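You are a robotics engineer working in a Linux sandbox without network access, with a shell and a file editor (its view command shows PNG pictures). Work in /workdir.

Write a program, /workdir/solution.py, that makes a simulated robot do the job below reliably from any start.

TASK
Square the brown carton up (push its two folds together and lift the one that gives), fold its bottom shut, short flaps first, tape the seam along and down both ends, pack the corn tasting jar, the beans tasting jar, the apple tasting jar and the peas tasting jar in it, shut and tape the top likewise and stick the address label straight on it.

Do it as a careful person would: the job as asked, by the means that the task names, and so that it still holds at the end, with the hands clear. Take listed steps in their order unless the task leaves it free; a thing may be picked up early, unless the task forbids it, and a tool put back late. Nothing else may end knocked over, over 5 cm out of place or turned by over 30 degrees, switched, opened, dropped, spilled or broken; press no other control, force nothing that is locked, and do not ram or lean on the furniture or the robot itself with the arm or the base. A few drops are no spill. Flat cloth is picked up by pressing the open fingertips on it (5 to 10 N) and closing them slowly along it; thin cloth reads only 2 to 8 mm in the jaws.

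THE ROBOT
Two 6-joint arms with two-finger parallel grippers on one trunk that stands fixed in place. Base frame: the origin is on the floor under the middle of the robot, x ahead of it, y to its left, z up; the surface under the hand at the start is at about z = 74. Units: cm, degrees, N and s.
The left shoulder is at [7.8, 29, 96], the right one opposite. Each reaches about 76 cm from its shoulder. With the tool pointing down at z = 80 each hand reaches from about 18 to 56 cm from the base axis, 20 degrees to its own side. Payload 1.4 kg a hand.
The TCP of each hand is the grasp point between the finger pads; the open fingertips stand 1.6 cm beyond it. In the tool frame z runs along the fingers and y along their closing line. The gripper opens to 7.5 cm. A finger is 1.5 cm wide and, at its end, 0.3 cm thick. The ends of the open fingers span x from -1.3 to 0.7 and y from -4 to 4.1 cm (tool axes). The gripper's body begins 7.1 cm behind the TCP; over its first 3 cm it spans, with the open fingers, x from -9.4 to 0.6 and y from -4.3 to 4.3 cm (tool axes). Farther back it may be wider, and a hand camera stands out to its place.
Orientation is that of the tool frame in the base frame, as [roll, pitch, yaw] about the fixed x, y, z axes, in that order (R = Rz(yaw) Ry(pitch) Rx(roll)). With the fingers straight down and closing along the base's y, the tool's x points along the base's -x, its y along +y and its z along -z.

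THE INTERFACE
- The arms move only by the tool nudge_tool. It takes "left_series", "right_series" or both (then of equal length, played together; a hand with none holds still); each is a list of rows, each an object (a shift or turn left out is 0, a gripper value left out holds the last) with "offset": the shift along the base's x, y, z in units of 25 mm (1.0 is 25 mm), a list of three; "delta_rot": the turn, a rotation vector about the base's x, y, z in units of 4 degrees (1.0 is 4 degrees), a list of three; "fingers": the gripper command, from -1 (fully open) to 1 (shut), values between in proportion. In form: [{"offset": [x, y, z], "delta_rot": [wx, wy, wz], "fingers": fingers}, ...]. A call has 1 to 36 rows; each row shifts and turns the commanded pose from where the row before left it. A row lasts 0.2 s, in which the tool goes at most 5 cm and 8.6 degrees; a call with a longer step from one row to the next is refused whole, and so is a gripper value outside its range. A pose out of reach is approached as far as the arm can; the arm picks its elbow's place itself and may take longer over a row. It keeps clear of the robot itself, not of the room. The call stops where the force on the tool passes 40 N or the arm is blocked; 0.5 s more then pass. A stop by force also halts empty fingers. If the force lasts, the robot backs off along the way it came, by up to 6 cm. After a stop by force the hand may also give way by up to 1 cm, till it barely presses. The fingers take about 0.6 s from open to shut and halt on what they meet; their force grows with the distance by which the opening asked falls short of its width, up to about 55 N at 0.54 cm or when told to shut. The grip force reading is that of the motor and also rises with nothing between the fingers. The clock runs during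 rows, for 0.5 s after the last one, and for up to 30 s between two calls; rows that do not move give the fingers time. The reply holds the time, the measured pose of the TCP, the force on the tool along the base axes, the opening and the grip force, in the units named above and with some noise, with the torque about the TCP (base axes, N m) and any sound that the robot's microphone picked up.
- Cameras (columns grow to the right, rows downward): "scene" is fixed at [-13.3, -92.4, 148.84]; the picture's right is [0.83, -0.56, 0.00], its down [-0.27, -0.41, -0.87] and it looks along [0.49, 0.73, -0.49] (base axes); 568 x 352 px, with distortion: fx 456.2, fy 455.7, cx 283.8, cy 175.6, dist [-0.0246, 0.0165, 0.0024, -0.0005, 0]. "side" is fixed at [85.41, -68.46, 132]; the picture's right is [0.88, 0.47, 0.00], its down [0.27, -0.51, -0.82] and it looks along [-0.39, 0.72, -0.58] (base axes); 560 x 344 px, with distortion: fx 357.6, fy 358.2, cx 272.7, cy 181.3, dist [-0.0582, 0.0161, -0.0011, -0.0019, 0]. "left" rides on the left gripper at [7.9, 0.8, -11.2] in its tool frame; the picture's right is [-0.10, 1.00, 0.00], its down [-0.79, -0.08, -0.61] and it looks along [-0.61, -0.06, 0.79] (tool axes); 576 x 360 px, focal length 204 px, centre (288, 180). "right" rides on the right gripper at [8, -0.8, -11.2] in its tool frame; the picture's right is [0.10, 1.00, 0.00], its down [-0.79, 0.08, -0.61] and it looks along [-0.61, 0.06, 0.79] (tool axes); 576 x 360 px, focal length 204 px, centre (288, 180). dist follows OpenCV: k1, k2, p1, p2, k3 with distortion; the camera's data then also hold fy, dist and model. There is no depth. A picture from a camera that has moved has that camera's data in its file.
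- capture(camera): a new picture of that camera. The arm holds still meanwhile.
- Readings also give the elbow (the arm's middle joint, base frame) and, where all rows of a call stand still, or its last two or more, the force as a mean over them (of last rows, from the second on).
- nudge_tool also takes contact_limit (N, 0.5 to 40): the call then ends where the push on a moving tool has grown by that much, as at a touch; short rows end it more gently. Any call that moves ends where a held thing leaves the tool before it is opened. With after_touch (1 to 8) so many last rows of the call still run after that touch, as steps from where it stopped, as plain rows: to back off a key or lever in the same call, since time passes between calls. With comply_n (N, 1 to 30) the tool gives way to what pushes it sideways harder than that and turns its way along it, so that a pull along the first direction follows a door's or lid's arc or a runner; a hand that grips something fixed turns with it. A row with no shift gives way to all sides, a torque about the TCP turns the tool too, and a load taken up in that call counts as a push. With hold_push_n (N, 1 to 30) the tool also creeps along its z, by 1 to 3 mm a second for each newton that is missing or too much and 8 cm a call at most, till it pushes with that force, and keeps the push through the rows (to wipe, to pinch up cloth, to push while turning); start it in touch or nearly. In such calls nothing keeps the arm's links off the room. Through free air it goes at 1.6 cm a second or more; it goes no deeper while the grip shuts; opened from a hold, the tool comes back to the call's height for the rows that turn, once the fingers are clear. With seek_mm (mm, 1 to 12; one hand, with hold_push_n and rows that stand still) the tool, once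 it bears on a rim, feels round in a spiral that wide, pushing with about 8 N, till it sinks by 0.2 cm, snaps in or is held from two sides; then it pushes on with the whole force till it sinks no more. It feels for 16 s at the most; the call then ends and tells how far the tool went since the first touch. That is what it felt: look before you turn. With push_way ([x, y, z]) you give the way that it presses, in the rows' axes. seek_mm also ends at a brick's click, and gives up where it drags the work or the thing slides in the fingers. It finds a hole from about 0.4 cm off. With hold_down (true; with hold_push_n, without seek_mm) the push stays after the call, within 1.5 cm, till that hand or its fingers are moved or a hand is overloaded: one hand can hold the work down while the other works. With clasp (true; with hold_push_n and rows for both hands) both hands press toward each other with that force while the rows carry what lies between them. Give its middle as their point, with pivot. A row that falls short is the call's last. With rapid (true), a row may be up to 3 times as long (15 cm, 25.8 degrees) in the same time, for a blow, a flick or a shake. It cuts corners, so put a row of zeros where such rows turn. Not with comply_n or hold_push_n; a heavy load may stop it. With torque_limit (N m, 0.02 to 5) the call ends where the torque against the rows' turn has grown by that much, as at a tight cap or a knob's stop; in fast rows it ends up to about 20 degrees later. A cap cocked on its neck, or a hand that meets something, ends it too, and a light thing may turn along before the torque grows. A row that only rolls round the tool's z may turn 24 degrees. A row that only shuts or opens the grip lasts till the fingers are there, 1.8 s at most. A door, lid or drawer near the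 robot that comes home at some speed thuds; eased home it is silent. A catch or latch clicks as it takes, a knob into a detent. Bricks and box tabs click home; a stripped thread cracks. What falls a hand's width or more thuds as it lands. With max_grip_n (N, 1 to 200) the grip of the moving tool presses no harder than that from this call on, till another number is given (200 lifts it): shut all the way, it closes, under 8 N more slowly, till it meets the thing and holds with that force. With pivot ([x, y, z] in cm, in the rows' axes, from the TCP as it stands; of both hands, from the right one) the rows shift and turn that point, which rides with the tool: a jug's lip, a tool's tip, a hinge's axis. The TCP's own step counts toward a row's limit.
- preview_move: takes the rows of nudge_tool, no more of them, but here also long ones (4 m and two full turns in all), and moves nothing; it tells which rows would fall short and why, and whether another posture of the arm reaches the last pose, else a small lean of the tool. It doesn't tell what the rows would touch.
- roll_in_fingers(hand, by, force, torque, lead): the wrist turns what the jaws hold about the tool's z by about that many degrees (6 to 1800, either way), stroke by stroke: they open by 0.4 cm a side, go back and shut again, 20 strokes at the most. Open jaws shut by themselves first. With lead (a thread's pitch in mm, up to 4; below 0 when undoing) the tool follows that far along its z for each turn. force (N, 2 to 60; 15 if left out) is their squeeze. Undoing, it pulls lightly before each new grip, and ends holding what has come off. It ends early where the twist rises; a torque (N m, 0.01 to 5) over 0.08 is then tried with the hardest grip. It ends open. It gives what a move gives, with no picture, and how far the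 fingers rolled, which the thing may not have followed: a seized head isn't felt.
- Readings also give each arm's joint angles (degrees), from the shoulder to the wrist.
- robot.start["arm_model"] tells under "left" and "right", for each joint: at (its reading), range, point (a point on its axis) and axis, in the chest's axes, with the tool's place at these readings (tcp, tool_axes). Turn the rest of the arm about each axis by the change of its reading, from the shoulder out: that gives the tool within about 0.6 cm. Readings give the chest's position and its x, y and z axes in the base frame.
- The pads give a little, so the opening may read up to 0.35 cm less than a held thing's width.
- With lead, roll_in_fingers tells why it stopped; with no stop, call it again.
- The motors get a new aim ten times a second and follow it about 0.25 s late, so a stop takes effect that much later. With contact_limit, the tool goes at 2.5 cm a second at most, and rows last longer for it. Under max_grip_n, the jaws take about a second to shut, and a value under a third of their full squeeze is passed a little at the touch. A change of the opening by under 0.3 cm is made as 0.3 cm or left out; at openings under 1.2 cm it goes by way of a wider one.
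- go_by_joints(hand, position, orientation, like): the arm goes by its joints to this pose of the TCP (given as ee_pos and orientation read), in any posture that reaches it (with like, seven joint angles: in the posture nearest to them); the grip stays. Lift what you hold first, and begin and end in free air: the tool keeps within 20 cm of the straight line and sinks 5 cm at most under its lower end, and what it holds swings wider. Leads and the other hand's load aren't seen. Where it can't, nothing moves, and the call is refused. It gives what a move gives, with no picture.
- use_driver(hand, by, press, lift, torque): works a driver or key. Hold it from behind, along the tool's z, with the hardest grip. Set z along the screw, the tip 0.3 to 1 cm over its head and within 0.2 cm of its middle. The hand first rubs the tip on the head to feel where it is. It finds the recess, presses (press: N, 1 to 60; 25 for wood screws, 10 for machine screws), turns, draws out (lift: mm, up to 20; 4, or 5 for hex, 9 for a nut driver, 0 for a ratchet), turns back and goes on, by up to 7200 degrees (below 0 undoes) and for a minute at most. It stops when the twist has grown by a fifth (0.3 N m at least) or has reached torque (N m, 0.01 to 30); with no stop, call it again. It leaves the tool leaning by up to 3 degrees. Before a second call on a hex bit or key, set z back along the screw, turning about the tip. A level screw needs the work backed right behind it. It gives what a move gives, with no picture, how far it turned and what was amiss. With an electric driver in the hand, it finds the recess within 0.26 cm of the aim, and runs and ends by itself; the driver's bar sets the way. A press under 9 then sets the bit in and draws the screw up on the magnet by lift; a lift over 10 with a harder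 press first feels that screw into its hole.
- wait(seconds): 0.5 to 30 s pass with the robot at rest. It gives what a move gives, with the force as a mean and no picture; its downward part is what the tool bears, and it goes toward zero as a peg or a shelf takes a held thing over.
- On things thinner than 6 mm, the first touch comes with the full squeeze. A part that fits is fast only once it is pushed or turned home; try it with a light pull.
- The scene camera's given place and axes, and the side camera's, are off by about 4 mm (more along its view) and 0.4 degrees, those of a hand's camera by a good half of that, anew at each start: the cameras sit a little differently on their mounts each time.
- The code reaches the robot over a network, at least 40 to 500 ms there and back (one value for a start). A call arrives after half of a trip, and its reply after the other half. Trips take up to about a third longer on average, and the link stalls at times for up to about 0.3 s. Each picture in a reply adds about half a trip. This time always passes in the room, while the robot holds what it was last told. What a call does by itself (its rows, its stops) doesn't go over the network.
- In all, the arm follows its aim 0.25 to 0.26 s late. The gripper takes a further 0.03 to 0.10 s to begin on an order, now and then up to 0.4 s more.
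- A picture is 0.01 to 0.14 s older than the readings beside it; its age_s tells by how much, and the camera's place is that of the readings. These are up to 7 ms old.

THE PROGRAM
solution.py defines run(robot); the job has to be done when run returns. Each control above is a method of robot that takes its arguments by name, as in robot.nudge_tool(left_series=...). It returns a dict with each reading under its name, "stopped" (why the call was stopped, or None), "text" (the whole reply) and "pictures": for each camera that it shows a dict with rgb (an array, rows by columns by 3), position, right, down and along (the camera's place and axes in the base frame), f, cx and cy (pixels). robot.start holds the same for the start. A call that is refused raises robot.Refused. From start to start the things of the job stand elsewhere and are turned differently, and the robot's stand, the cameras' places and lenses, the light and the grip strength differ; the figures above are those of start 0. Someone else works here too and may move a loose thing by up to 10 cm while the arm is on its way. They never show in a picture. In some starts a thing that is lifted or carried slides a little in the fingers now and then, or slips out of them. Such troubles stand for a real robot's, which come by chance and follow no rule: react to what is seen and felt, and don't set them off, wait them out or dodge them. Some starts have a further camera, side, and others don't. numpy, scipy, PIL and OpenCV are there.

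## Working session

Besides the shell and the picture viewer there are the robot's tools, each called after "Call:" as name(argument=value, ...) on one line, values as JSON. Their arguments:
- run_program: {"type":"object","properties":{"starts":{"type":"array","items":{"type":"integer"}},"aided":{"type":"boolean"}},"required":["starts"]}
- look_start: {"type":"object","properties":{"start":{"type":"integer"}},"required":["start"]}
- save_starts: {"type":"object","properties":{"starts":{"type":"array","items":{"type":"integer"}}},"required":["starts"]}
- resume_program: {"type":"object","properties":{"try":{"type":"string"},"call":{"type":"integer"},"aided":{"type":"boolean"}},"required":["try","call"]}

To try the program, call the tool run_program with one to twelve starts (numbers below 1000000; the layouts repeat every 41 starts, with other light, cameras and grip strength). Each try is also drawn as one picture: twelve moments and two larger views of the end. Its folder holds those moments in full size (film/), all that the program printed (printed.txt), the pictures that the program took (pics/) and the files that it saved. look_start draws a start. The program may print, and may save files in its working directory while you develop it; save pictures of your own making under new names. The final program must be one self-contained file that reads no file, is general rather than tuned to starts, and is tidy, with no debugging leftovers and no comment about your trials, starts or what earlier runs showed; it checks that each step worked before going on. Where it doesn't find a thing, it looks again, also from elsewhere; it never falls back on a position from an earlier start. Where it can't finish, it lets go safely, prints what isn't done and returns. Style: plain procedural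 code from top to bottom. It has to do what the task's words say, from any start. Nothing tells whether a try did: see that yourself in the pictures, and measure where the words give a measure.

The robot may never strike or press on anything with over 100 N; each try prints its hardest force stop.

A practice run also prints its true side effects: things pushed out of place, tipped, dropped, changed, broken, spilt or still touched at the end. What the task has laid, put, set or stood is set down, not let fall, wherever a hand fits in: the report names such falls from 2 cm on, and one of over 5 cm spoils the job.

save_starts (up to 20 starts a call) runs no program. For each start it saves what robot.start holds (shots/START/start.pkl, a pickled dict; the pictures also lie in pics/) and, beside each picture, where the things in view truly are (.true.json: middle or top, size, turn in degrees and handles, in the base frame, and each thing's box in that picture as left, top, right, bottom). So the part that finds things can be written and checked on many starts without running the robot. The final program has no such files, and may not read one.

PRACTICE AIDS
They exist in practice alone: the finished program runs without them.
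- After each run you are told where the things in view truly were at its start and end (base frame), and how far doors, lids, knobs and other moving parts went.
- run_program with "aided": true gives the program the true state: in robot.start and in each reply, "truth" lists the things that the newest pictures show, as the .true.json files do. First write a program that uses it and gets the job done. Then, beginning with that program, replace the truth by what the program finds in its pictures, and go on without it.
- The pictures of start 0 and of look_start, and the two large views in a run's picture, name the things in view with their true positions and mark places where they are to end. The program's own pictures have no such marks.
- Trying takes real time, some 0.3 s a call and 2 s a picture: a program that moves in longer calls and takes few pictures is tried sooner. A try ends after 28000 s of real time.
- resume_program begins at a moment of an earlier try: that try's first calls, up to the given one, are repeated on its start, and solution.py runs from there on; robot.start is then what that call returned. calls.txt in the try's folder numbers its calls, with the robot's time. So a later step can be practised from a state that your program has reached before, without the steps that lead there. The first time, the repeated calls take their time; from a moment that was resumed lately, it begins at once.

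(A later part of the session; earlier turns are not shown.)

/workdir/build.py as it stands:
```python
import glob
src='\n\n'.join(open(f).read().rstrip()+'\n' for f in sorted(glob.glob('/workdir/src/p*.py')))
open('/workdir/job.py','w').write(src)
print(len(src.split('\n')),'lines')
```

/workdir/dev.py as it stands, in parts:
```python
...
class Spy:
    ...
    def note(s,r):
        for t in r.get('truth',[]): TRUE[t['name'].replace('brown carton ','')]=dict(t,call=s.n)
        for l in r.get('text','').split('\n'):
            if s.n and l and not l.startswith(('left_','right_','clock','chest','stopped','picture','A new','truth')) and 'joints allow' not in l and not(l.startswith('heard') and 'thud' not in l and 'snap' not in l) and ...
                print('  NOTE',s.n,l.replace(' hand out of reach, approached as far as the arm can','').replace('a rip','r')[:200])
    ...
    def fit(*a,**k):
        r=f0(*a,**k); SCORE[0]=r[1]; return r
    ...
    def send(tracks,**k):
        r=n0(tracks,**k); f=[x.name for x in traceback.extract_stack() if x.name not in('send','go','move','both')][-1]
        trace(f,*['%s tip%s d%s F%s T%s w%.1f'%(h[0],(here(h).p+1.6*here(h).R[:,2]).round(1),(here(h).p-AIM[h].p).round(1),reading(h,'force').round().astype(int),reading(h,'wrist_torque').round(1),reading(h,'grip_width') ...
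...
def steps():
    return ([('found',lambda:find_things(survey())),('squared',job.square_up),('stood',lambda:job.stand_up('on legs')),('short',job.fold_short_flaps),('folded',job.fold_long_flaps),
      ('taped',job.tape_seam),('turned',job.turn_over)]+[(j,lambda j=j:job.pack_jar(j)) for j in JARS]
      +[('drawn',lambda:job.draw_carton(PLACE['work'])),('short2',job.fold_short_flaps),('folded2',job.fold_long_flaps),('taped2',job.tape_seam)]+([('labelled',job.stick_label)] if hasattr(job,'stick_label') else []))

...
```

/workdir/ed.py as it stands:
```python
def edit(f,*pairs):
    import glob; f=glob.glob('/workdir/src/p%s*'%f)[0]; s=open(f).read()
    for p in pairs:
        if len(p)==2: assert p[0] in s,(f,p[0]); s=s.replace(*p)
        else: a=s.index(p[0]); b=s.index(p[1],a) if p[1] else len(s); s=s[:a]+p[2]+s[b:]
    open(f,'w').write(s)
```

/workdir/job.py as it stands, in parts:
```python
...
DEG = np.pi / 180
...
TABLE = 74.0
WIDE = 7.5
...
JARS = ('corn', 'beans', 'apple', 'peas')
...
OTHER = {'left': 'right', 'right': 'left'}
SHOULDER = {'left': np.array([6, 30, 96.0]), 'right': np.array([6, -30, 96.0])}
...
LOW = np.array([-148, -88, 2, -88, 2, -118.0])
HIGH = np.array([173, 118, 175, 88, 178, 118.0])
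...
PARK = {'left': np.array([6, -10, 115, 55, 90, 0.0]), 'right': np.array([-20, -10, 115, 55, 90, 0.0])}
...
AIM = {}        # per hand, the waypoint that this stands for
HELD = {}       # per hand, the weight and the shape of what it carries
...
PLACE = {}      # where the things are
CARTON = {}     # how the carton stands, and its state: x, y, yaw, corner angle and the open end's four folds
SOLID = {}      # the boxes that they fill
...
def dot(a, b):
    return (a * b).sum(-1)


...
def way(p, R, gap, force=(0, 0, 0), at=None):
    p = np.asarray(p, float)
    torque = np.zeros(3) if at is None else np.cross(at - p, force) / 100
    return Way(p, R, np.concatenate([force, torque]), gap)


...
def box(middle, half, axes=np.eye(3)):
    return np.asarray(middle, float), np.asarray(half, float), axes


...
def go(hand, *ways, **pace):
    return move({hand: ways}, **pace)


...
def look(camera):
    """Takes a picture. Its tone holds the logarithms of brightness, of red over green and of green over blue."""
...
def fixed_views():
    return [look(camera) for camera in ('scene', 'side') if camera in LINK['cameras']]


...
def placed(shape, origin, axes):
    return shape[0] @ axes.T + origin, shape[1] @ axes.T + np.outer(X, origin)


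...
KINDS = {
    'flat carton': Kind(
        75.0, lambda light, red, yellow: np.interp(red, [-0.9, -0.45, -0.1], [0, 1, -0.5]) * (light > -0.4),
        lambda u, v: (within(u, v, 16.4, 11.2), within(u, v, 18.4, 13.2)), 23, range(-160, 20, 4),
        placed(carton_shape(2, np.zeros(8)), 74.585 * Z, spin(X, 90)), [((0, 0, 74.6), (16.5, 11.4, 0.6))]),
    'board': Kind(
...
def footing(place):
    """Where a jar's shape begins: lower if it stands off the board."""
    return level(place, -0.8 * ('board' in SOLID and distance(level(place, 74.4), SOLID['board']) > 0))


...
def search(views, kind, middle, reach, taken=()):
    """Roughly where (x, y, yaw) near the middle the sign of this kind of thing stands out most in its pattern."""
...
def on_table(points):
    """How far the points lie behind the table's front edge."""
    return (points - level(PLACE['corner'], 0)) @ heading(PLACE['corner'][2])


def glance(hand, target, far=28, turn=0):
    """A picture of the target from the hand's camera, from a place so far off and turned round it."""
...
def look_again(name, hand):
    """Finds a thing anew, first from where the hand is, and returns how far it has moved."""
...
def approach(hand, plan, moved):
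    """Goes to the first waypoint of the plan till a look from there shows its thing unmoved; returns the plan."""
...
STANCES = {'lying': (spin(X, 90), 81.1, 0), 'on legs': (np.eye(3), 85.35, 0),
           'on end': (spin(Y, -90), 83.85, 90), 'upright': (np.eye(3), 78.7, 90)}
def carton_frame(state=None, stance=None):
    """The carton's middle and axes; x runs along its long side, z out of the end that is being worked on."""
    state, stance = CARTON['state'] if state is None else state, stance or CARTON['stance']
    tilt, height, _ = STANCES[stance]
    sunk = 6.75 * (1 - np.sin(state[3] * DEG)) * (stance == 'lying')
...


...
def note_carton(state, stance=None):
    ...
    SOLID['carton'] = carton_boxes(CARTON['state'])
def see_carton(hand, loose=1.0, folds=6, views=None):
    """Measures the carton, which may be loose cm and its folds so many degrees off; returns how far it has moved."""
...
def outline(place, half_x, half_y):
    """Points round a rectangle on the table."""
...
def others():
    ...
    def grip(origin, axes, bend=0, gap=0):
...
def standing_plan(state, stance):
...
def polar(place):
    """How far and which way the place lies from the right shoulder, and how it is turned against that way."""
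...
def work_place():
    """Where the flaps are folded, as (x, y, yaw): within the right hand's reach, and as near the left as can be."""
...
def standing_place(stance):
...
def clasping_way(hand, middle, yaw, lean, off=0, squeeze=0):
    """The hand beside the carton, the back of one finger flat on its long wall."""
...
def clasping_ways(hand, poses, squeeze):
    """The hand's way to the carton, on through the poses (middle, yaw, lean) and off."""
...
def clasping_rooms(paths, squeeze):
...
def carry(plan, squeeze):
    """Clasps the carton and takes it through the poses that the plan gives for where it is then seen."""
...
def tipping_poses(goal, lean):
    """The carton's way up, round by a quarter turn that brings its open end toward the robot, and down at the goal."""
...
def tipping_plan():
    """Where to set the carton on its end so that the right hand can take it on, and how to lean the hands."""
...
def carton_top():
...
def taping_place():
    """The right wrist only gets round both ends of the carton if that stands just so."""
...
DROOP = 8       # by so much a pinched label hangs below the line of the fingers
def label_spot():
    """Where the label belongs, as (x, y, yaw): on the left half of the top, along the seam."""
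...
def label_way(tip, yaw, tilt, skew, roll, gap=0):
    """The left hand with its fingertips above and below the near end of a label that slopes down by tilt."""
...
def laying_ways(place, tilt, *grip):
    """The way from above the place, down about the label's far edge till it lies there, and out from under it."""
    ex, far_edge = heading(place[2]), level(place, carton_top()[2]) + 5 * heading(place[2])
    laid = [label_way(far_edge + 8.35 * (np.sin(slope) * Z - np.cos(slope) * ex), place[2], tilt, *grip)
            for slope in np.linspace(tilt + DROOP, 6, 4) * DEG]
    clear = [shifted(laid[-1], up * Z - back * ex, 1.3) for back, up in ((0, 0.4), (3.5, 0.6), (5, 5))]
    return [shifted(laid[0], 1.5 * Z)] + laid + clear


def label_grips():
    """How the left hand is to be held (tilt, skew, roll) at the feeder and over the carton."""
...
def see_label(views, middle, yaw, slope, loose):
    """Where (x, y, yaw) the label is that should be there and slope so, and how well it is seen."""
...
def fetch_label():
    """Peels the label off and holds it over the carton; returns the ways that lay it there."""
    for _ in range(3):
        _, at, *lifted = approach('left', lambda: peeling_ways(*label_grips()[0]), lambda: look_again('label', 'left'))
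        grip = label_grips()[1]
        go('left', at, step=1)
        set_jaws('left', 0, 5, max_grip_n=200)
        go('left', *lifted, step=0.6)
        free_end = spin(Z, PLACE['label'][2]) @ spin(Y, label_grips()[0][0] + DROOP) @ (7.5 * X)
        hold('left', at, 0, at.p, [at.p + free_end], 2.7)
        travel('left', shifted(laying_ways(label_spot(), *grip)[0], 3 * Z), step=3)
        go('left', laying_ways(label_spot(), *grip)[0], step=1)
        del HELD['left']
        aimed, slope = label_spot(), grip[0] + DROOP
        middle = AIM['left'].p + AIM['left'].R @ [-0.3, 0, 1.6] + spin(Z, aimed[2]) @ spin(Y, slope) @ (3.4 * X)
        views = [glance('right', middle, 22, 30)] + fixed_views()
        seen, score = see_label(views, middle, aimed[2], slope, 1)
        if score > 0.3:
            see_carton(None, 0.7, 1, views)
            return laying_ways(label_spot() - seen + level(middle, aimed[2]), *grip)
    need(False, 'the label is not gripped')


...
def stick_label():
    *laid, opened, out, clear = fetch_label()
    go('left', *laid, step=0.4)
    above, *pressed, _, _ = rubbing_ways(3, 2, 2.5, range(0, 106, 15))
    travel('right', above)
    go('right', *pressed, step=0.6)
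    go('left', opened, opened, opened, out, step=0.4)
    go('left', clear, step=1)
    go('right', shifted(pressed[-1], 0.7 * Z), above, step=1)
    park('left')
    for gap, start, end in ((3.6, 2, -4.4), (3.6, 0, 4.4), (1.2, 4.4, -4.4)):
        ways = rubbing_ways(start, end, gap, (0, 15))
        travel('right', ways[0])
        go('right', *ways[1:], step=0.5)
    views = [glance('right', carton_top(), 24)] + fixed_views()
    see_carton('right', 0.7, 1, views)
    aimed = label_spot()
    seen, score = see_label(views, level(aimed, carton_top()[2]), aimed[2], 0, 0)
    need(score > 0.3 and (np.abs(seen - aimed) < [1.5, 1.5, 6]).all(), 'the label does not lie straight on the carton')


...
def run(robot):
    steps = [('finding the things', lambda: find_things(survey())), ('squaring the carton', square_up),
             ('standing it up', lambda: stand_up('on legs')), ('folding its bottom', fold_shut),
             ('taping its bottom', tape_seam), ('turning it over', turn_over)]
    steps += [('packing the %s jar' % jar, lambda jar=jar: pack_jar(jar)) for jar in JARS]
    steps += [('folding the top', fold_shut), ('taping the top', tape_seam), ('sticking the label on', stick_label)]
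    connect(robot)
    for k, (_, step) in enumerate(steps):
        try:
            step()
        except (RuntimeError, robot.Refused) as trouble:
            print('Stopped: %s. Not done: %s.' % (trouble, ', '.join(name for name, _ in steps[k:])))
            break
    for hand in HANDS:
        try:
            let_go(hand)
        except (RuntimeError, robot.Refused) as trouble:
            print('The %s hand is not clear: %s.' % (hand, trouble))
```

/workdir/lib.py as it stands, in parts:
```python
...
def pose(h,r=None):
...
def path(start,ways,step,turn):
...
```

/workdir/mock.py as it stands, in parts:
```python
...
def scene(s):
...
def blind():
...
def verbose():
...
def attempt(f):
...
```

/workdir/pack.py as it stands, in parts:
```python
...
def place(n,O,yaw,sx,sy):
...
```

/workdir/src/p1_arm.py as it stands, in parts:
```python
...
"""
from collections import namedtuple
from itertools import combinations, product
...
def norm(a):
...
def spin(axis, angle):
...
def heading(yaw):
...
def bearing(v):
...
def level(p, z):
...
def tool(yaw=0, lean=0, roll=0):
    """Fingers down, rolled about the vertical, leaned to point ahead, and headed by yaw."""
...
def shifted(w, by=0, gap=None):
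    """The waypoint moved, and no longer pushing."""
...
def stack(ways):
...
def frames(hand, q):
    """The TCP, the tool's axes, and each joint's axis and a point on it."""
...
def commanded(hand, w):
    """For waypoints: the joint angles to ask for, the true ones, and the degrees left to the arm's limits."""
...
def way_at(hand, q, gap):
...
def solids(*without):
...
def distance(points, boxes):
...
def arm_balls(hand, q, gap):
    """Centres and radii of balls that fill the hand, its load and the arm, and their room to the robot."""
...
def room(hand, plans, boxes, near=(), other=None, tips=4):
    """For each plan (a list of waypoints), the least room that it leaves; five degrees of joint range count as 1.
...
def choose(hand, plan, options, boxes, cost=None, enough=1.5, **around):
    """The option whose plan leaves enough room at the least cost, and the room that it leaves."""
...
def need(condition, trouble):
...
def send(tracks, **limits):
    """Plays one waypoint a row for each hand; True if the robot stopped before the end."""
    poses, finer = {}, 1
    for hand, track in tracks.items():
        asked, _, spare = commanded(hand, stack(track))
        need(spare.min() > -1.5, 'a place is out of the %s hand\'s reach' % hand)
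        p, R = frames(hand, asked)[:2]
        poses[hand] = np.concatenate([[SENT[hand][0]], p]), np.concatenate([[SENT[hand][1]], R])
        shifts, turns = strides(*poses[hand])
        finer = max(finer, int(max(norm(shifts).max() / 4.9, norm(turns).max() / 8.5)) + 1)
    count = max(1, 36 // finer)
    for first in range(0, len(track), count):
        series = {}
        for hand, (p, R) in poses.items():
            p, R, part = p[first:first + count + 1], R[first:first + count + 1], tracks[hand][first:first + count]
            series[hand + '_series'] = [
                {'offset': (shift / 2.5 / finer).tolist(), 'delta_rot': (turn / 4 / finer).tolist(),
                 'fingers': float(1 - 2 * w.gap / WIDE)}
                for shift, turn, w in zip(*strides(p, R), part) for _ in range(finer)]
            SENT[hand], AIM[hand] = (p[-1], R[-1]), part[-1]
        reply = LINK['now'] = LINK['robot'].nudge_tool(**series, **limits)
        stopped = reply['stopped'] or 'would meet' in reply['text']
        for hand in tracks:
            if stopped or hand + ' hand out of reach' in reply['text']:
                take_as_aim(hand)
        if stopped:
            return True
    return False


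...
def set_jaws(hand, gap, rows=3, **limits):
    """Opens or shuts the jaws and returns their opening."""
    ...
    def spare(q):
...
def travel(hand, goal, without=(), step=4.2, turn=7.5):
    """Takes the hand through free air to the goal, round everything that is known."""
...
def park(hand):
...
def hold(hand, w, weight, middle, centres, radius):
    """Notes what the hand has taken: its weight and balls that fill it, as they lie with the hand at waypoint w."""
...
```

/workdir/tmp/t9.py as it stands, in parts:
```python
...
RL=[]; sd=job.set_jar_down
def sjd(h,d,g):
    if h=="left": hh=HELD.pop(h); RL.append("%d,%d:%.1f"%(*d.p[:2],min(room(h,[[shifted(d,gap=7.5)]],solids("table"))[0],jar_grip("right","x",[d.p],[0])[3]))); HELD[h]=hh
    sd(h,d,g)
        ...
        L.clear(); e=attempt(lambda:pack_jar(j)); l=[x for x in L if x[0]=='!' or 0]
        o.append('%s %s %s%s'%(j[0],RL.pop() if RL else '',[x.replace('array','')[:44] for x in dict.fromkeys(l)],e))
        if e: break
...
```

View /workdir/tmp/m.png

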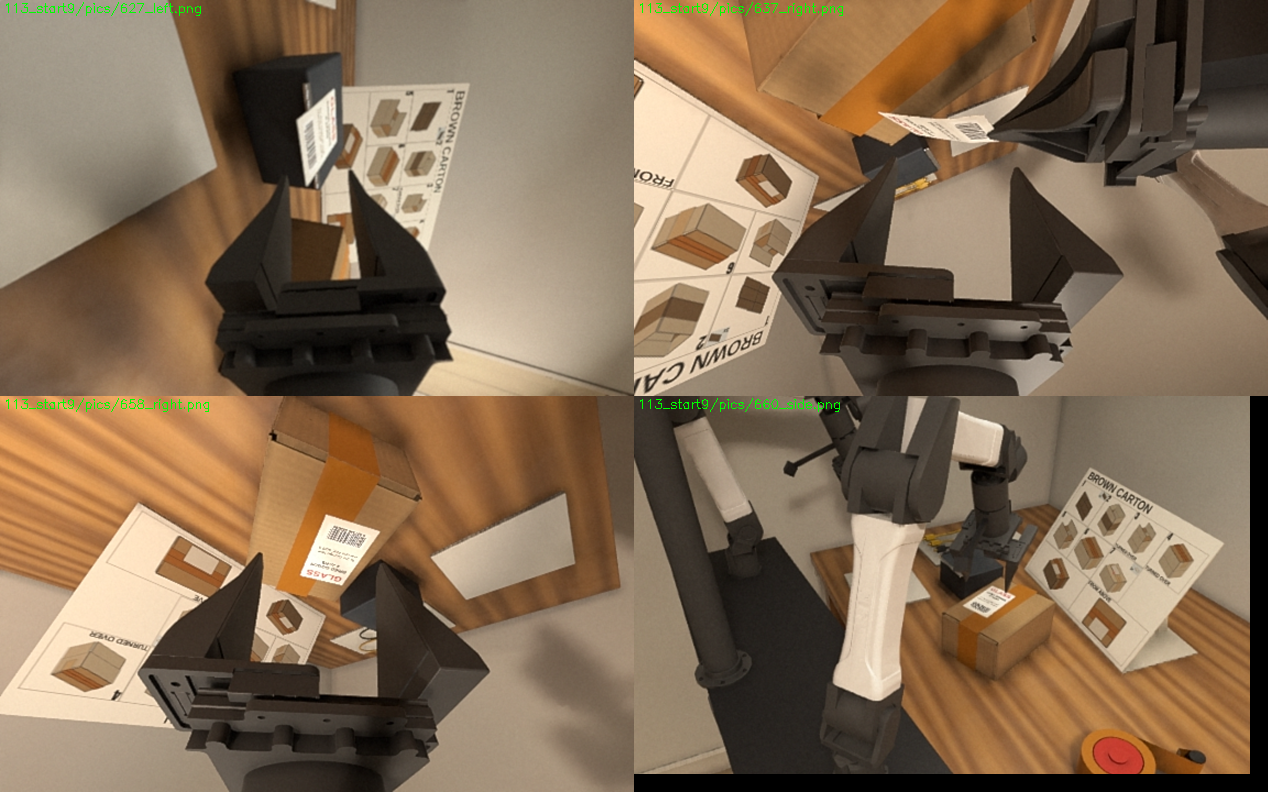

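```bash
cd /workdir && cat > plan.py <<'EOF'
from mock import *
def draw(extra=()):
    im=np.full((400,480,3),255,np.uint8); P=lambda p:(int(240-4*p[1]),int(400-4*p[0]))
    for n,B in SOLID.items():
        if n in('table',): continue
        for m,h,A in B: cv2.polylines(im,[cv2.convexHull(np.array([P(m+A@(c*h)) for c in CUBE]))],1,(0,0,0))
        cv2.putText(im,n[:5],P(B[0][0]),0,0.35,(0,0,255))
    c=PLACE['corner']; cv2.line(im,P(c),P(c-120*heading(c[2]+90)),(0,150,0))
    for h in HANDS: cv2.circle(im,P(SHOULDER[h]),4*48,(255,0,0))
    for p in extra: cv2.circle(im,P(p),2,(255,0,255))
    return im
EOF
cat > tmp/a.py <<'EOF'
import sys; sys.path.insert(0,'/workdir')
from plan import *
I=[]
for s in (34,37,20):
    scene(s); del SOLID['flat carton']; PLACE['work']=work_place(); note_carton(np.r_[standing_place('upright'),90,0,0,0,0],'upright'); I.append(draw())
cv2.imwrite('tmp/m.png',np.hstack(I))
EOF
python3 tmp/a.py
```

```text
(no output)
```

View /workdir/tmp/m.png

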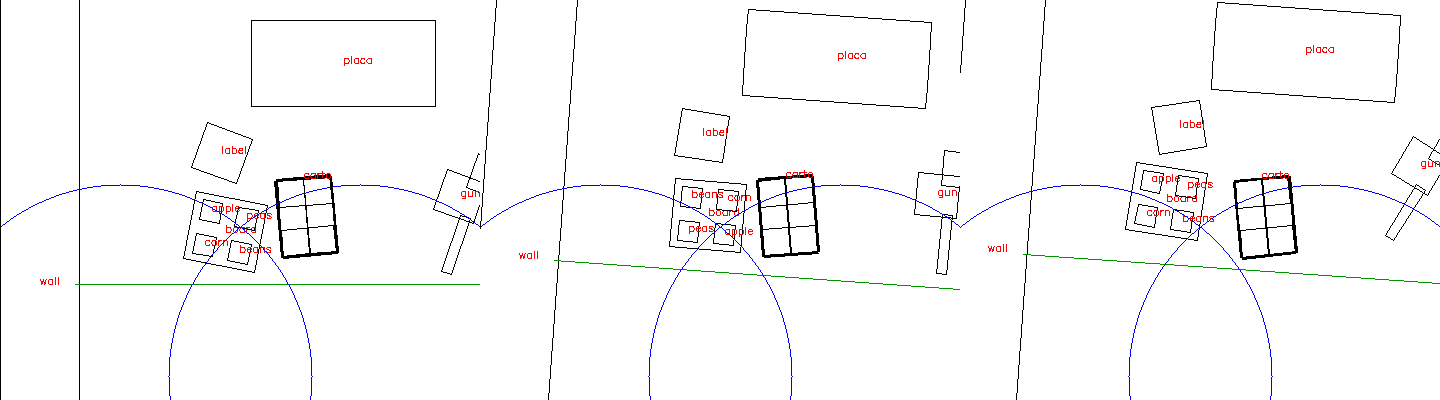

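```bash
cd /workdir && cat > src/p9_pack.py <<'EOF'
# ---------------------------------------------------------------- packing

SLOTS = ((3.8, 3.2), (-3.8, 3.2), (3.8, -3.2), (-3.8, -3.2))
JAR_GRIP = 79.8
JAR_TURNS = np.arange(-90, 91, 15)


def jar_ways(hand, place, turn, lean):
    """The hand above and at a jar that stands at this place."""
    ahead = bearing(place - SHOULDER[hand])
    R = tool(ahead + turn, lean)
    at = way(footing(place) + JAR_GRIP * Z + 0.3 * level(R[:, 0], 0), R, WIDE)
    return [way(at.p + 7.5 * Z, spin(heading(ahead + 90), -7) @ R, WIDE), shifted(at, 2.5 * Z), at]


def jar_rooms(hand, jar, places, lean):
    """For each place and each turn of the hand, the room that it has at the jar."""
    plans = [jar_ways(hand, place, turn, lean) for place in places for turn in JAR_TURNS]
    rooms = room(hand, plans, solids('table', jar), other=[way_at(OTHER[hand], PARK[OTHER[hand]], WIDE)])
    return np.minimum(rooms, 2).reshape(len(places), -1) - np.abs(JAR_TURNS) / 300 - lean / 80


def jar_grip(hand, jar, place, lean):
    return jar_ways(hand, place, JAR_TURNS[jar_rooms(hand, jar, [place], lean).argmax()], lean)


def take_jar(hand, jar, lean):
    for _ in range(3):
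        *above, at = approach(hand, lambda: jar_grip(hand, jar, PLACE[jar], lean), lambda: look_again(jar, hand))
        go(hand, above[1], at, step=1.2)
        if 4.3 < set_jaws(hand, 0, 5, max_grip_n=200) < 5.7:
            foot = footing(PLACE[jar])
            hold(hand, at, 1.5, foot + 77.9 * Z, [foot + 77.2 * Z], 2.7)
            del SOLID[jar]
            go(hand, *[shifted(w, gap=0) for w in above[::-1]], step=1.5)
            return
        set_jaws(hand, WIDE)
        go(hand, *above[::-1])
    need(False, 'the %s jar is not gripped' % jar)


def over_foot(hand, foot, R):
    """The waypoint, turned so, at which the held jar stands on this footing."""
    return way(foot + 77.9 * Z - R @ HELD[hand]['middle'], R, 0)


def set_jar_down(hand, down, gap):
    go(hand, shifted(down, 1.5 * Z), step=1.2)
    go(hand, down, way(down.p, down.R, 0, -3.5 * Z), step=0.3)
    del HELD[hand]
    AIM[hand] = down
    set_jaws(hand, gap)


def relay_plan(jar):
    """The room that there is, where the left hand passes the jar on (None: it need not), and how it leans."""
    direct = jar_rooms('right', jar, [PLACE[jar]], 0).max()
    if direct > 0.7:
        return direct, None, 0
    spots = np.array(list(product(range(21, 48, 2), range(-18, 18, 2), [TABLE + 2])))
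    off_board = distance(spots, [box(level(PLACE['board'], TABLE), (9, 8.5, 20), spin(Z, PLACE['board'][2]))])
    spots = spots[(on_table(spots) > 4) & (np.abs(off_board) > 3.2) & (distance(spots, solids('table', 'board', jar)) > 4)]
    spots = spots[(norm(spots - SHOULDER['right']) < 53) & (norm(spots - SHOULDER['left']) < 58)]
    spots = [PLACE[jar], *spots[::1 + len(spots) // 40]]
    right, plans = jar_rooms('right', jar, spots, 0).max(1), [(direct, None, 0)]
    for lean in (0, 12, 24, 36):
        left = jar_rooms('left', jar, spots, lean).max(1)
        plans += [(min(left[0], left[k], right[k]), spots[k], lean) for k in range(1, len(spots))]
    return max(plans, key=lambda plan: plan[0])


def relay_jar(jar, spot, lean):
    park('right')
    take_jar('left', jar, lean)
    *above, at = jar_grip('left', jar, spot, lean)
    travel('left', shifted(above[0], gap=0), step=3)
    set_jar_down('left', over_foot('left', footing(spot), at.R), WIDE)
    note(jar, spot)
    go('left', *above[::-1], step=1.5)
    park('left')


def slot_ways(slot):
    """The right hand's way in over the flaps and down with the jar, its camera over the nearer long flap."""
    def plan(ahead, lean):
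        entry = level(origin + ahead * axes[:, 0], 97.3)
        return [way(entry, spin(across, -lean) @ R, 0), way(entry - 6 * Z, spin(across, -lean / 3) @ R, 0),
                shifted(down, 7.3 * Z), down]

    origin, axes = carton_frame()
    R, across = tool(CARTON['state'][2] - 90 * np.sign(slot[1])), heading(bearing(origin - SHOULDER['right']) + 90)
    down = over_foot('right', level(origin + axes @ level(slot, 0), -0.1), R)
    return plan(*choose('right', plan, product((-3.5, -2), (0, 6, 12, 18)), others(), lambda ahead, lean: lean / 30)[0])


def pack_jar(slot):
    """Packs the next jar, or first one that stands in its way."""
    plans = []
    for jar in JARS:
        if jar in PLACE and not (plans and plans[-1][0] > 0.6):
            plans.append(relay_plan(jar) + (jar,))
    _, spot, lean, jar = max(plans, key=lambda plan: plan[0])
    if spot is not None:
        relay_jar(jar, spot, lean)
    take_jar('right', jar, 0)
    *above, down = approach('right', lambda: slot_ways(slot), see_from_here)
    go('right', *above, step=1.2, turn=4)
    set_jar_down('right', down, 6.1)
    del PLACE[jar]
    go('right', *[shifted(w, gap=6.1) for w in above[::-1]], step=1.5, turn=4)
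    views = [look('right')] + fixed_views()
    see_carton('right', 0.7, 6, views)
    origin, axes = carton_frame()
    _, score = fit(views[:1], lambda x: placed(KINDS['jar'].shape, level(origin + axes @ level(x, 0), 0), axes), slot, [0.6, 0.6])
    need(score > 0.2, 'the %s jar is not seen standing in the carton' % jar)
EOF
python3 - <<'EOF'
from ed import edit
edit('a',("    return [shifted(laid[0], 1.5 * Z)] + laid + clear","    return [label_way(far_edge - 8.35 * ex + 9 * Z, place[2], tilt - 20, *grip), shifted(laid[0], 1.5 * Z)] + laid + clear"),
("        grip = label_grips()[1]\n","        peel, grip = label_grips()\n"),("label_grips()[0][0] + DROOP","peel[0] + DROOP"),
("        travel('left', shifted(laying_ways","        seen, score = see_label(views, middle",'''        aimed, slope = label_spot(), grip[0] - 20 + DROOP
        travel('left', laying_ways(aimed, *grip)[0], step=3)
        middle = AIM['left'].p + AIM['left'].R @ [-0.3, 0, 1.6] + spin(Z, aimed[2]) @ spin(Y, slope) @ (3.4 * X)
        del HELD['left']
        SOLID['held label'] = [box(middle, [5, 3, 2], spin(Z, aimed[2]))]
        views = [glance('right', middle, 24, turn) for turn in (0, 50)] + fixed_views()
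        del SOLID['held label']
'''),("level(middle, aimed[2]), *grip)","level(middle, aimed[2]), *grip)[1:]"),("(3.6, 0, 4.4)","(3.6, 4.4, -1)"))
edit('b',("    steps += [('packing the %s jar' % jar, lambda jar=jar: pack_jar(jar)) for jar in JARS]","    steps += [('packing jar %d' % (k + 1), lambda slot=slot: pack_jar(slot)) for k, slot in enumerate(SLOTS)]"))
edit(1,("""        if stopped:
            return True
    return False""","""        if 'left the tool' in str(stopped) and not any(hand in HELD for hand in tracks):
            done = first + (int(re.search(r'row (\\d+)', stopped + ' row 1').group(1)) - 1) // finer
            return send({hand: track[done:] for hand, track in tracks.items()}, **limits)
        if stopped:
            return True
    return False"""),("from collections","import re\nfrom collections"))
s=open('dev.py').read().replace("[(j,lambda j=j:job.pack_jar(j)) for j in JARS]","[(j,lambda k=k:job.pack_jar(k)) for j,k in zip(JARS,SLOTS)]"); open('dev.py','w').write(s)
s=open('tmp/t9.py').read().replace("pack_jar(j)","pack_jar(SLOTS[JARS.index(j)])").replace('jar_grip("right","x",[d.p],[0])[3]','jar_rooms("right","x",[d.p],0).max()').replace("(j[0],RL","(''.join(j[0] for j in JARS if j not in PLACE),RL"); open('tmp/t9.py','w').write(s)
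EOF
python3 build.py; python3 tmp/t9.py 3 5 19 20 21 24 34 37 38 0 35 36| sed 's/ \[\]//g' | cut -c1-200; python3 tmp/t10.py 0 1 3 11 17 19 20 21 28 34 39| sed 's/, /,/g'
```

```text
2039 lines
3 2s c  cb 24,-3:2.0 cba  cbap 24,-3:2.0 ['r(5,)3.1'] 
5 2s c 34,-2:2.0 cb  cba 34,-2:2.0 cbap 34,0:2.0 ['r(5,)3.1'] 
19 2s c  cb  cba 24,-11:1.9 cbap 24,0:2.0 ['r(5,)3.1'] 
20 3s c 39,-3:0.7 cb 39,-3:0.7 cba 39,-3:0.7 cbap 39,-3:0.7 ['r(5,)3.1'] 
21 1s c  cb  cba 34,0:1.4 cbap  ['r(5,)3.1'] 
24 3s c 32,0:1.3 cb 32,0:1.3 cba 42,0:1.9 cbap  ['r(5,)3.1'] 
34 2s b  cb 36,4:1.1 cba 36,2:1.3 cbap 36,0:2.0 ['r(5,)3.1'] 
37 2s a  ca 40,-1:0.5 cba 42,-1:0.3 cbap 40,0:0.2 ['r(5,)3.1'] 
38 1s c  cb 40,4:1.4 cba  cbap  ['r(5,)3.1'] 
0 3s c 34,2:1.8 cb 34,2:1.8 cba 34,2:2.0 cbap 34,2:2.0 ['r(5,)3.1'] 
35 4s c 26,2:2.0 cb 26,2:2.0 cba 26,2:2.0 cbap 26,2:2.0 ['r(5,)3.1'] 
36 4s c 30,-2:2.0 cb 30,-2:2.0 cba 30,2:2.0 cbap 30,2:2.0 ['r(5,)3.1'] Traceback (most recent call last):
  File "/workdir/tmp/t10.py", line 7, in <module>
    CARTON['stance']='upright'; note_carton(np.r_[taping_place(),[90]*5]); t=time.time(); g=label_grips(); t=time.time()-t
                                                  ~~~~~~~~~~~~^^
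  File "/workdir/job.py", line 1757, in taping_place
    return clear_place(radius, 30, turn, np.array([(14.3, -3.5), (18.2, 5.5)]) + [0, carton_top()[2]])
                                                                                     ~~~~~~~~~~^^
  File "/workdir/job.py", line 1634, in carton_top
    return carton_frame()[0] + (HINGE[1] + 0.18) * Z
           ~~~~~~~~~~~~^^
  File "/workdir/job.py", line 1013, in carton_frame
    state, stance = CARTON['state'] if state is None else state, stance or CARTON['stance']
                    ~~~~~~^^^^^^^^^
KeyError: 'state'
```

```bash
cd /workdir && sed -i "s/CARTON\['stance'\]='upright'; /note_carton(np.r_[40,0,0,[90]*5],'upright'); /" tmp/t10.py; python3 tmp/t10.py 1 3 11 17 19 20 21 28 34 39| sed 's/, /,/g'; cat > tmp/t6.py <<'EOF'
import sys; sys.path.insert(0,'/workdir')
from mock import *
blind(); L=verbose(); job.seam_is_taped=lambda:True
def bad(): return [l for l in dict.fromkeys(L) if l[0]=='!' and 'r sp2' not in l or l[0]!='!' and float(re.split('[):]',l)[-1])<0.3]
for s in map(int,sys.argv[1:]):
  o=[]
  for st in ('on legs','upright'):
    scene(s); del SOLID['flat carton']; PLACE['work']=work_place(); note_carton(np.r_[work_place(),90,87,52,87,52],st); L.clear(); LINK['robot'].stop=1.9
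    if st=='upright':
        for j in JARS: del SOLID[j]
    e=attempt(tape_seam); o+=[st[:2],'%d'%polar(CARTON['state'][:3])[1],*bad(),e]
    if st=='on legs': L.clear(); e=attempt(turn_over); o+=['T',*bad(),e]
  print(s,*o)
EOF
python3 tmp/t6.py 0 1 3 9 11 19 20 21 28 34 37 39 | cut -c1-300
```

```text
1 [ 47 -13   8] [52  4 -9] (20,0,-90) (30,0,-90) 4.4 1.8 ['r(0,42,0)3.5'] 
3 [44 -8 16] [ 49  12 -18] (25,0,-90) (30,0,-90) 3.0 1.8 ['r(0,42,0)3.5'] 
11 [ 46 -11  11] [ 51   8 -23] (25,0,-90) (30,0,-90) 4.2 1.8 ['r(0,42,0)3.5'] 
17 [ 45 -10  13] [52  8 15] (15,-15,-90) (25,-15,-90) 2.0 1.7 ['r(0,42,0)3.5'] 
19 [ 48 -17   3] [47 -1  7] (20,-15,-90) (25,-15,-90) 2.3 1.7 ['r(0,42,0)3.5'] 
20 [ 47 -13   8] [65  5  9] (40,-15,-90) (25,-15,-90) 1.7 1.7 ['r(0,42,0)3.5'] 
21 [ 49 -19   0] [55  2  4] (15,0,-90) (30,0,-90) 3.6 1.8 ['r(0,42,0)3.5'] 
28 [ 47 -14   7] [ 53   6 -31] (25,0,-90) (30,0,-90) 4.7 1.8 ['r(0,42,0)3.5'] 
34 [ 48 -16   4] [ 59   6 -20] (20,0,-90) (30,0,-90) 4.5 1.8 ['r(0,42,0)3.5'] 
39 [44 -8 16] [47 19 30] (15,0,-90) (30,0,-90) 2.8 1.8 ['r(0,42,0)3.5'] 
0 on 29  T  up 27 
1 on 24  T  up 22 cl2:0.0 
3 on 29  T cl0:-1.9  up 29 
9 on 29  T  up 29 
11 on 26  T  up 25 
19 on 17  T  up 17 cl3:-2.1 
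20 on 24  T  up 22 
21 on 14  T cl33:-0.4 !carry:1510 l sp-4 own5.8 ap12.7 a place is out of the left hand's reach['carry:1510', 'move:347', 'send:71', 'send:309'] up 14 
28 on 23  T  up 21 
34 on 18  T cl6:-1.9 !carry:1510 l sp2 own6.4 ap12.7  up 18 
37 on 18  T cl33:0.2 !carry:1510 r sp0 own7.7 ap12.7  up 17 
39 on 29  T  up 29 
```

```bash
cd /workdir && cat >> mock.py <<'EOF'
def blame(hand,ways,skip=('table','flat carton','carton')):
    w=stack(ways); _,q,sp=commanded(hand,w); c,r,own=arm_balls(hand,q,w.gap); D={n:distance(c,B)-r for n,B in SOLID.items() if n not in skip}; n=min(D,key=lambda n:D[n].min())
    return '%s sp%d@%d own%.1f %s %.1f@%s'%(hand[0],sp.min(),sp.argmin(),own.min(),n,D[n].min(),tuple(int(x) for x in np.unravel_index(D[n].argmin(),D[n].shape)))
EOF
cat > tmp/a.py <<'EOF'
import sys; sys.path.insert(0,'/workdir')
from plan import *
I=[]
for s in (3,21,34,37,19):
    scene(s); del SOLID['flat carton']; PLACE['work']=work_place(); note_carton(np.r_[PLACE['work'],[90]*5],'on legs' if s!=19 else 'upright'); note_carton(np.r_[taping_place(),[90]*5]); I.append(draw())
    if s==19:
        for j in JARS: del SOLID[j]
        for lean in (15,25,35,45): print(s,PLACE['work'],*[blame(h,clasping_ways(h,[(level(p,80.2),p[2],lean) for p in np.linspace(PLACE['work'],taping_place(),4)],9)) for h in HANDS])
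        continue
    g=tipping_plan(); print(s,CARTON['state'][:3],g,*[blame(h,clasping_ways(h,tipping_poses(*g),8)) for h in HANDS],'st%.1f'%standing_plan(np.r_[g[0],90],'on end')[1])
cv2.imwrite('tmp/m.png',np.hstack([i[60:360,100:400] for i in I]))
EOF
python3 tmp/a.py
```

```text
3 [43.67 -8.25  9.5 ] (array([ 31.67, -11.25,  -5.5 ]), 70) l sp12@15 own7.8 apple -1.9@(1, 33) r sp20@15 own8.8 gun 13.9@(14, 19) st1.8
21 [ 48.21 -19.48  -6.5 ] (array([ 38.21, -19.48,   3.5 ]), 76) l sp-3@10 own5.8 beans -1.0@(14, 0) r sp11@15 own8.4 gun 13.3@(14, 19) st3.4
34 [ 47.37 -16.56  -2.5 ] (array([ 37.37, -19.56,   7.5 ]), 70) l sp1@10 own6.4 beans -1.9@(1, 33) r sp3@15 own8.0 gun 10.7@(14, 19) st3.1
37 [ 47.25 -16.2   -2.  ] (array([ 39.25, -16.2 ,   8.  ]), 70) l sp4@10 own6.7 apple 0.3@(12, 6) r sp0@15 own7.7 gun 14.1@(14, 17) st1.6
19 [ 45.6  -19.39 -30.  ] l sp-47@0 own5.3 label -2.0@(8, 2) r sp46@9 own8.6 placard 11.9@(8, 19)
19 [ 45.6  -19.39 -30.  ] l sp-15@0 own5.2 label -2.0@(8, 2) r sp42@1 own8.9 placard 13.0@(8, 1)
19 [ 45.6  -19.39 -30.  ] l sp15@0 own6.8 label -2.0@(8, 2) r sp34@1 own9.1 placard 12.8@(8, 1)
19 [ 45.6  -19.39 -30.  ] l sp45@0 own7.4 label -2.0@(8, 2) r sp26@1 own9.2 placard 12.7@(8, 1)
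```

View /workdir/tmp/m.png

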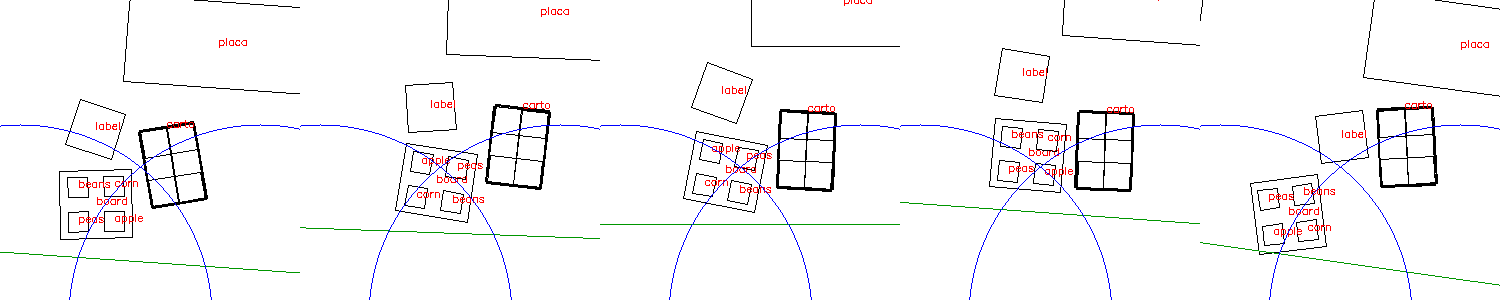

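```bash
cd /workdir && python3 - <<'EOF'
from ed import edit
edit(5,("    Beyond lists spots (ahead, height) past the carton's middle at which a tool needs room too.","    At the spots, which are given in the carton's axes, a tool or a finger needs room too."),("turn, beyond=()):","turn, spots=()):"),
("[distance(level(place, height) + ahead * heading(place[2]), others()) - 4 for ahead, height in beyond]","[distance(level(place, 0) + spin(Z, place[2]) @ spot, others()) - 4 for spot in spots]"))
edit(8,("np.array([(14.3, -3.5), (18.2, 5.5)]) + [0, carton_top()[2]])","carton_top() * Z + [(14.3, 0, -3.5), (18.2, 0, 5.5), (1.5, 8, -4)])"))
edit(7,("def tipping_poses(","    note_carton(np.r_[goal, 90, np.zeros(4)], 'on end')",'''def tipping_poses(lean, high, goal, turn):
    """The way of a spot so high over the carton's middle: up, round till the open end faces the robot, and down.

    What the hands' turn falls short of a quarter, the carton makes up between them as it is set down.
    """
    now, poses = CARTON['state'][:3], []
    for angle, place in zip(np.linspace(0, turn, 7) * DEG, np.linspace(now, goal + high * heading(goal[2]), 7)):
        poses.append((level(place, TABLE + 1.5 + (11.1 + high) * np.cos(angle) + 9.8 * np.sin(angle)), place[2], lean - angle / DEG))
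    landing = level(place, STANCES['on end'][1] + 0.1), goal[2], lean - turn
    return [(carton_frame()[0] + high * Z, now[2], lean)] + poses + [landing]


def tipping_plan():
    """How to clasp the carton, and where to set it on its end so that the right hand can take it on."""
    now, best = CARTON['state'][:3], (-99, None)
    grips = list(product(range(58, 83, 4), (0, 2.2)))
    rooms = clasping_rooms([tipping_poses(*grip, now, 90)[:2] for grip in grips], 8)
    grip = grips[np.argmax(np.minimum(rooms, 1) + [lean / 30 - high / 8 for lean, high in grips])]
    options = [(*grip, now + shift, turn) for shift in product(range(-14, 1, 2), (-3, 0, 3, 6), (-15, 0, 10))
               for turn in (90, 82, 74) if on_table(level(now + shift, 0)) > 7]
    feet = np.array([outline(goal - 3.3 * heading(goal[2]), 8.1, 7.1) for *_, goal, _ in options])
    rooms = np.minimum(clasping_rooms([tipping_poses(*option) for option in options], 8), distance(feet, others()).min(1) - 0.7)
    rooms = np.minimum(rooms, 1.5) + 0.05 * rooms - [(90 - turn) / 20 for *_, turn in options]
    for k in np.argsort(-rooms)[:30]:
        if rooms[k] > best[0]:
            best = max(best, (min(rooms[k], standing_plan(np.r_[options[k][2], 90], 'on end')[1]), k))
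    return options[best[1]]


def turn_over():
    lean, high, goal, turn = tipping_plan()
    carry(lambda: tipping_poses(lean, high, goal, turn), 8)
'''))
EOF
python3 build.py; sed -i 's/np.r_\[g\[0\],90\]/np.r_[g[2],90]/; s/(3,21,34,37,19)/(9,20,3,21,34,37,19)/' tmp/a.py; python3 tmp/a.py
```

```text
2047 lines
9 [43.67 -8.25  9.5 ] (78, 0, array([ 31.67, -11.25,  -5.5 ]), 90) l sp21@14 own6.2 label 4.8@(1, 0) r sp7@3 own7.9 gun 7.1@(13, 13) st1.8
20 [ 45.58 -11.96   4.  ] (78, 0, array([ 39.58, -11.96,  14.  ]), 90) l sp25@14 own8.1 beans 2.4@(11, 12) r sp7@3 own7.9 gun 16.1@(1, 15) st2.0
3 [43.67 -8.25  9.5 ] (66, 2.2, array([29.67, -8.25, 19.5 ]), 90) l sp33@14 own8.1 apple 0.1@(11, 6) r sp3@14 own8.0 corn 15.3@(11, 18) st2.0
21 [ 48.21 -19.48  -6.5 ] (66, 2.2, array([ 34.21, -16.48,  -6.5 ]), 74) l sp6@10 own7.0 beans 0.1@(11, 0) r sp26@14 own9.2 gun 15.0@(13, 19) st3.2
34 [ 47.37 -16.56  -2.5 ] (66, 2.2, array([ 37.37, -13.56,   7.5 ]), 90) l sp3@14 own6.7 beans -0.9@(11, 0) r sp-4@14 own7.3 peas 14.7@(11, 12) st2.5
37 [ 47.25 -16.2   -2.  ] (66, 0, array([ 39.25, -16.2 ,   8.  ]), 82) l sp11@14 own7.0 apple 0.5@(11, 6) r sp5@14 own8.0 gun 14.3@(13, 17) st1.6
19 [ 45.6  -19.39 -30.  ] l sp-47@0 own5.3 label -1.3@(1, 4) r sp46@9 own8.6 placard 11.6@(8, 19)
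19 [ 45.6  -19.39 -30.  ] l sp-15@0 own5.2 label -0.1@(8, 4) r sp42@1 own8.9 placard 12.6@(8, 1)
19 [ 45.6  -19.39 -30.  ] l sp15@0 own6.8 label -0.1@(8, 4) r sp34@1 own9.1 placard 12.4@(8, 1)
19 [ 45.6  -19.39 -30.  ] l sp45@0 own7.4 label -0.2@(8, 8) r sp26@1 own9.2 placard 12.3@(8, 1)
```

```bash
cd /workdir && python3 - <<'EOF'
from ed import edit
edit(8,("(1.5, 8, -4)","(1.5, 8.8, -4)"))
edit(7,("""    \"\"\"The way of a spot so high over the carton's middle: up""","""    \"\"\"The way of the clasped spot, so high over the carton's middle: up"""),
("    now, poses = CARTON['state'][:3], []","def tipping_plan",'''    spot, poses = CARTON['state'][:3] - 2 * heading(CARTON['state'][2]), []
    for angle, place in zip(np.linspace(0, turn, 7), np.linspace(spot, goal + high * heading(goal[2]), 7)):
        height = TABLE + 1.5 + dot(heading(angle), np.array([11.1 + high, 11.8, 0]))
        poses.append((level(place, height), place[2], lean - angle))
    landing = level(place, STANCES['on end'][1] + 2.1), goal[2], lean - turn
    return [(level(spot, STANCES['on legs'][1] + high), spot[2], lean)] + poses + [landing]


'''),("        return [shifted(clasping_way(hand, *pose, 2), 5 * Z), clasping_way(hand, *pose, 1.5), clasping_way(hand, *pose)]",
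"        above = shifted(clasping_way(hand, *pose, 2), np.interp(pose[2], [0, 25], [2, 5]) * Z)\n        return [above, clasping_way(hand, *pose, 1.3), clasping_way(hand, *pose)]"))
EOF
python3 build.py; python3 tmp/a.py | head -6; python3 tmp/t6.py 1 19 21 34 | cut -c1-300
```

```text
2049 lines
9 [43.67 -8.25  9.5 ] (74, 0, array([ 31.67, -11.25,  -5.5 ]), 90) l sp18@14 own6.9 label 6.4@(1, 0) r sp13@3 own7.7 gun 8.2@(13, 13) st1.8
20 [ 45.58 -11.96   4.  ] (74, 0, array([ 39.58, -11.96,   4.  ]), 90) l sp11@10 own7.3 beans 2.6@(11, 6) r sp10@14 own7.9 gun 16.1@(1, 15) st3.4
3 [43.67 -8.25  9.5 ] (66, 2.2, array([31.67, -8.25, -5.5 ]), 90) l sp6@14 own7.5 apple 1.1@(1, 33) r sp17@14 own8.8 gun 17.4@(13, 19) st1.9
21 [ 48.21 -19.48  -6.5 ] (66, 2.2, array([ 34.21, -16.48,   3.5 ]), 90) l sp0@10 own6.6 beans 1.1@(11, 0) r sp5@14 own8.2 gun 15.7@(1, 15) st2.5
34 [ 47.37 -16.56  -2.5 ] (66, 2.2, array([ 37.37, -16.56,   7.5 ]), 82) l sp5@10 own7.0 beans 0.9@(11, 0) r sp5@10 own8.1 gun 14.9@(13, 13) st1.4
37 [ 47.25 -16.2   -2.  ] (74, 0, array([ 39.25, -16.2 ,   8.  ]), 90) l sp11@10 own7.1 apple 2.1@(2, 33) r sp7@14 own8.0 gun 14.9@(1, 9) st1.6
1 on 24  T  up 21 cl2:0.1 
19 on 17  T  up 14 cl2:0.1 
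21 on 14  T !carry:1511 l sp1 own6.6 ap12.7  up 14 
34 on 18  T  up 18 
```

```bash
cd /workdir && python3 - <<'EOF'
from ed import edit
edit(1,("need(spare.min() > -1.5,","need(spare.min() > -6,"),("        p, R = frames(hand, asked)[:2]\n","        p, R = frames(hand, np.clip(asked, LOW, HIGH))[:2]\n"),("need(commanded(hand, goal)[2] > -1,","need(commanded(hand, goal)[2] > -4,"))
EOF
python3 build.py; cat solution.py
```

```text
2049 lines
import sys; sys.path.insert(0,'/workdir')
from dev import *
def run(robot):
    log_checks(); log_label()
    practise(robot,steps())
```

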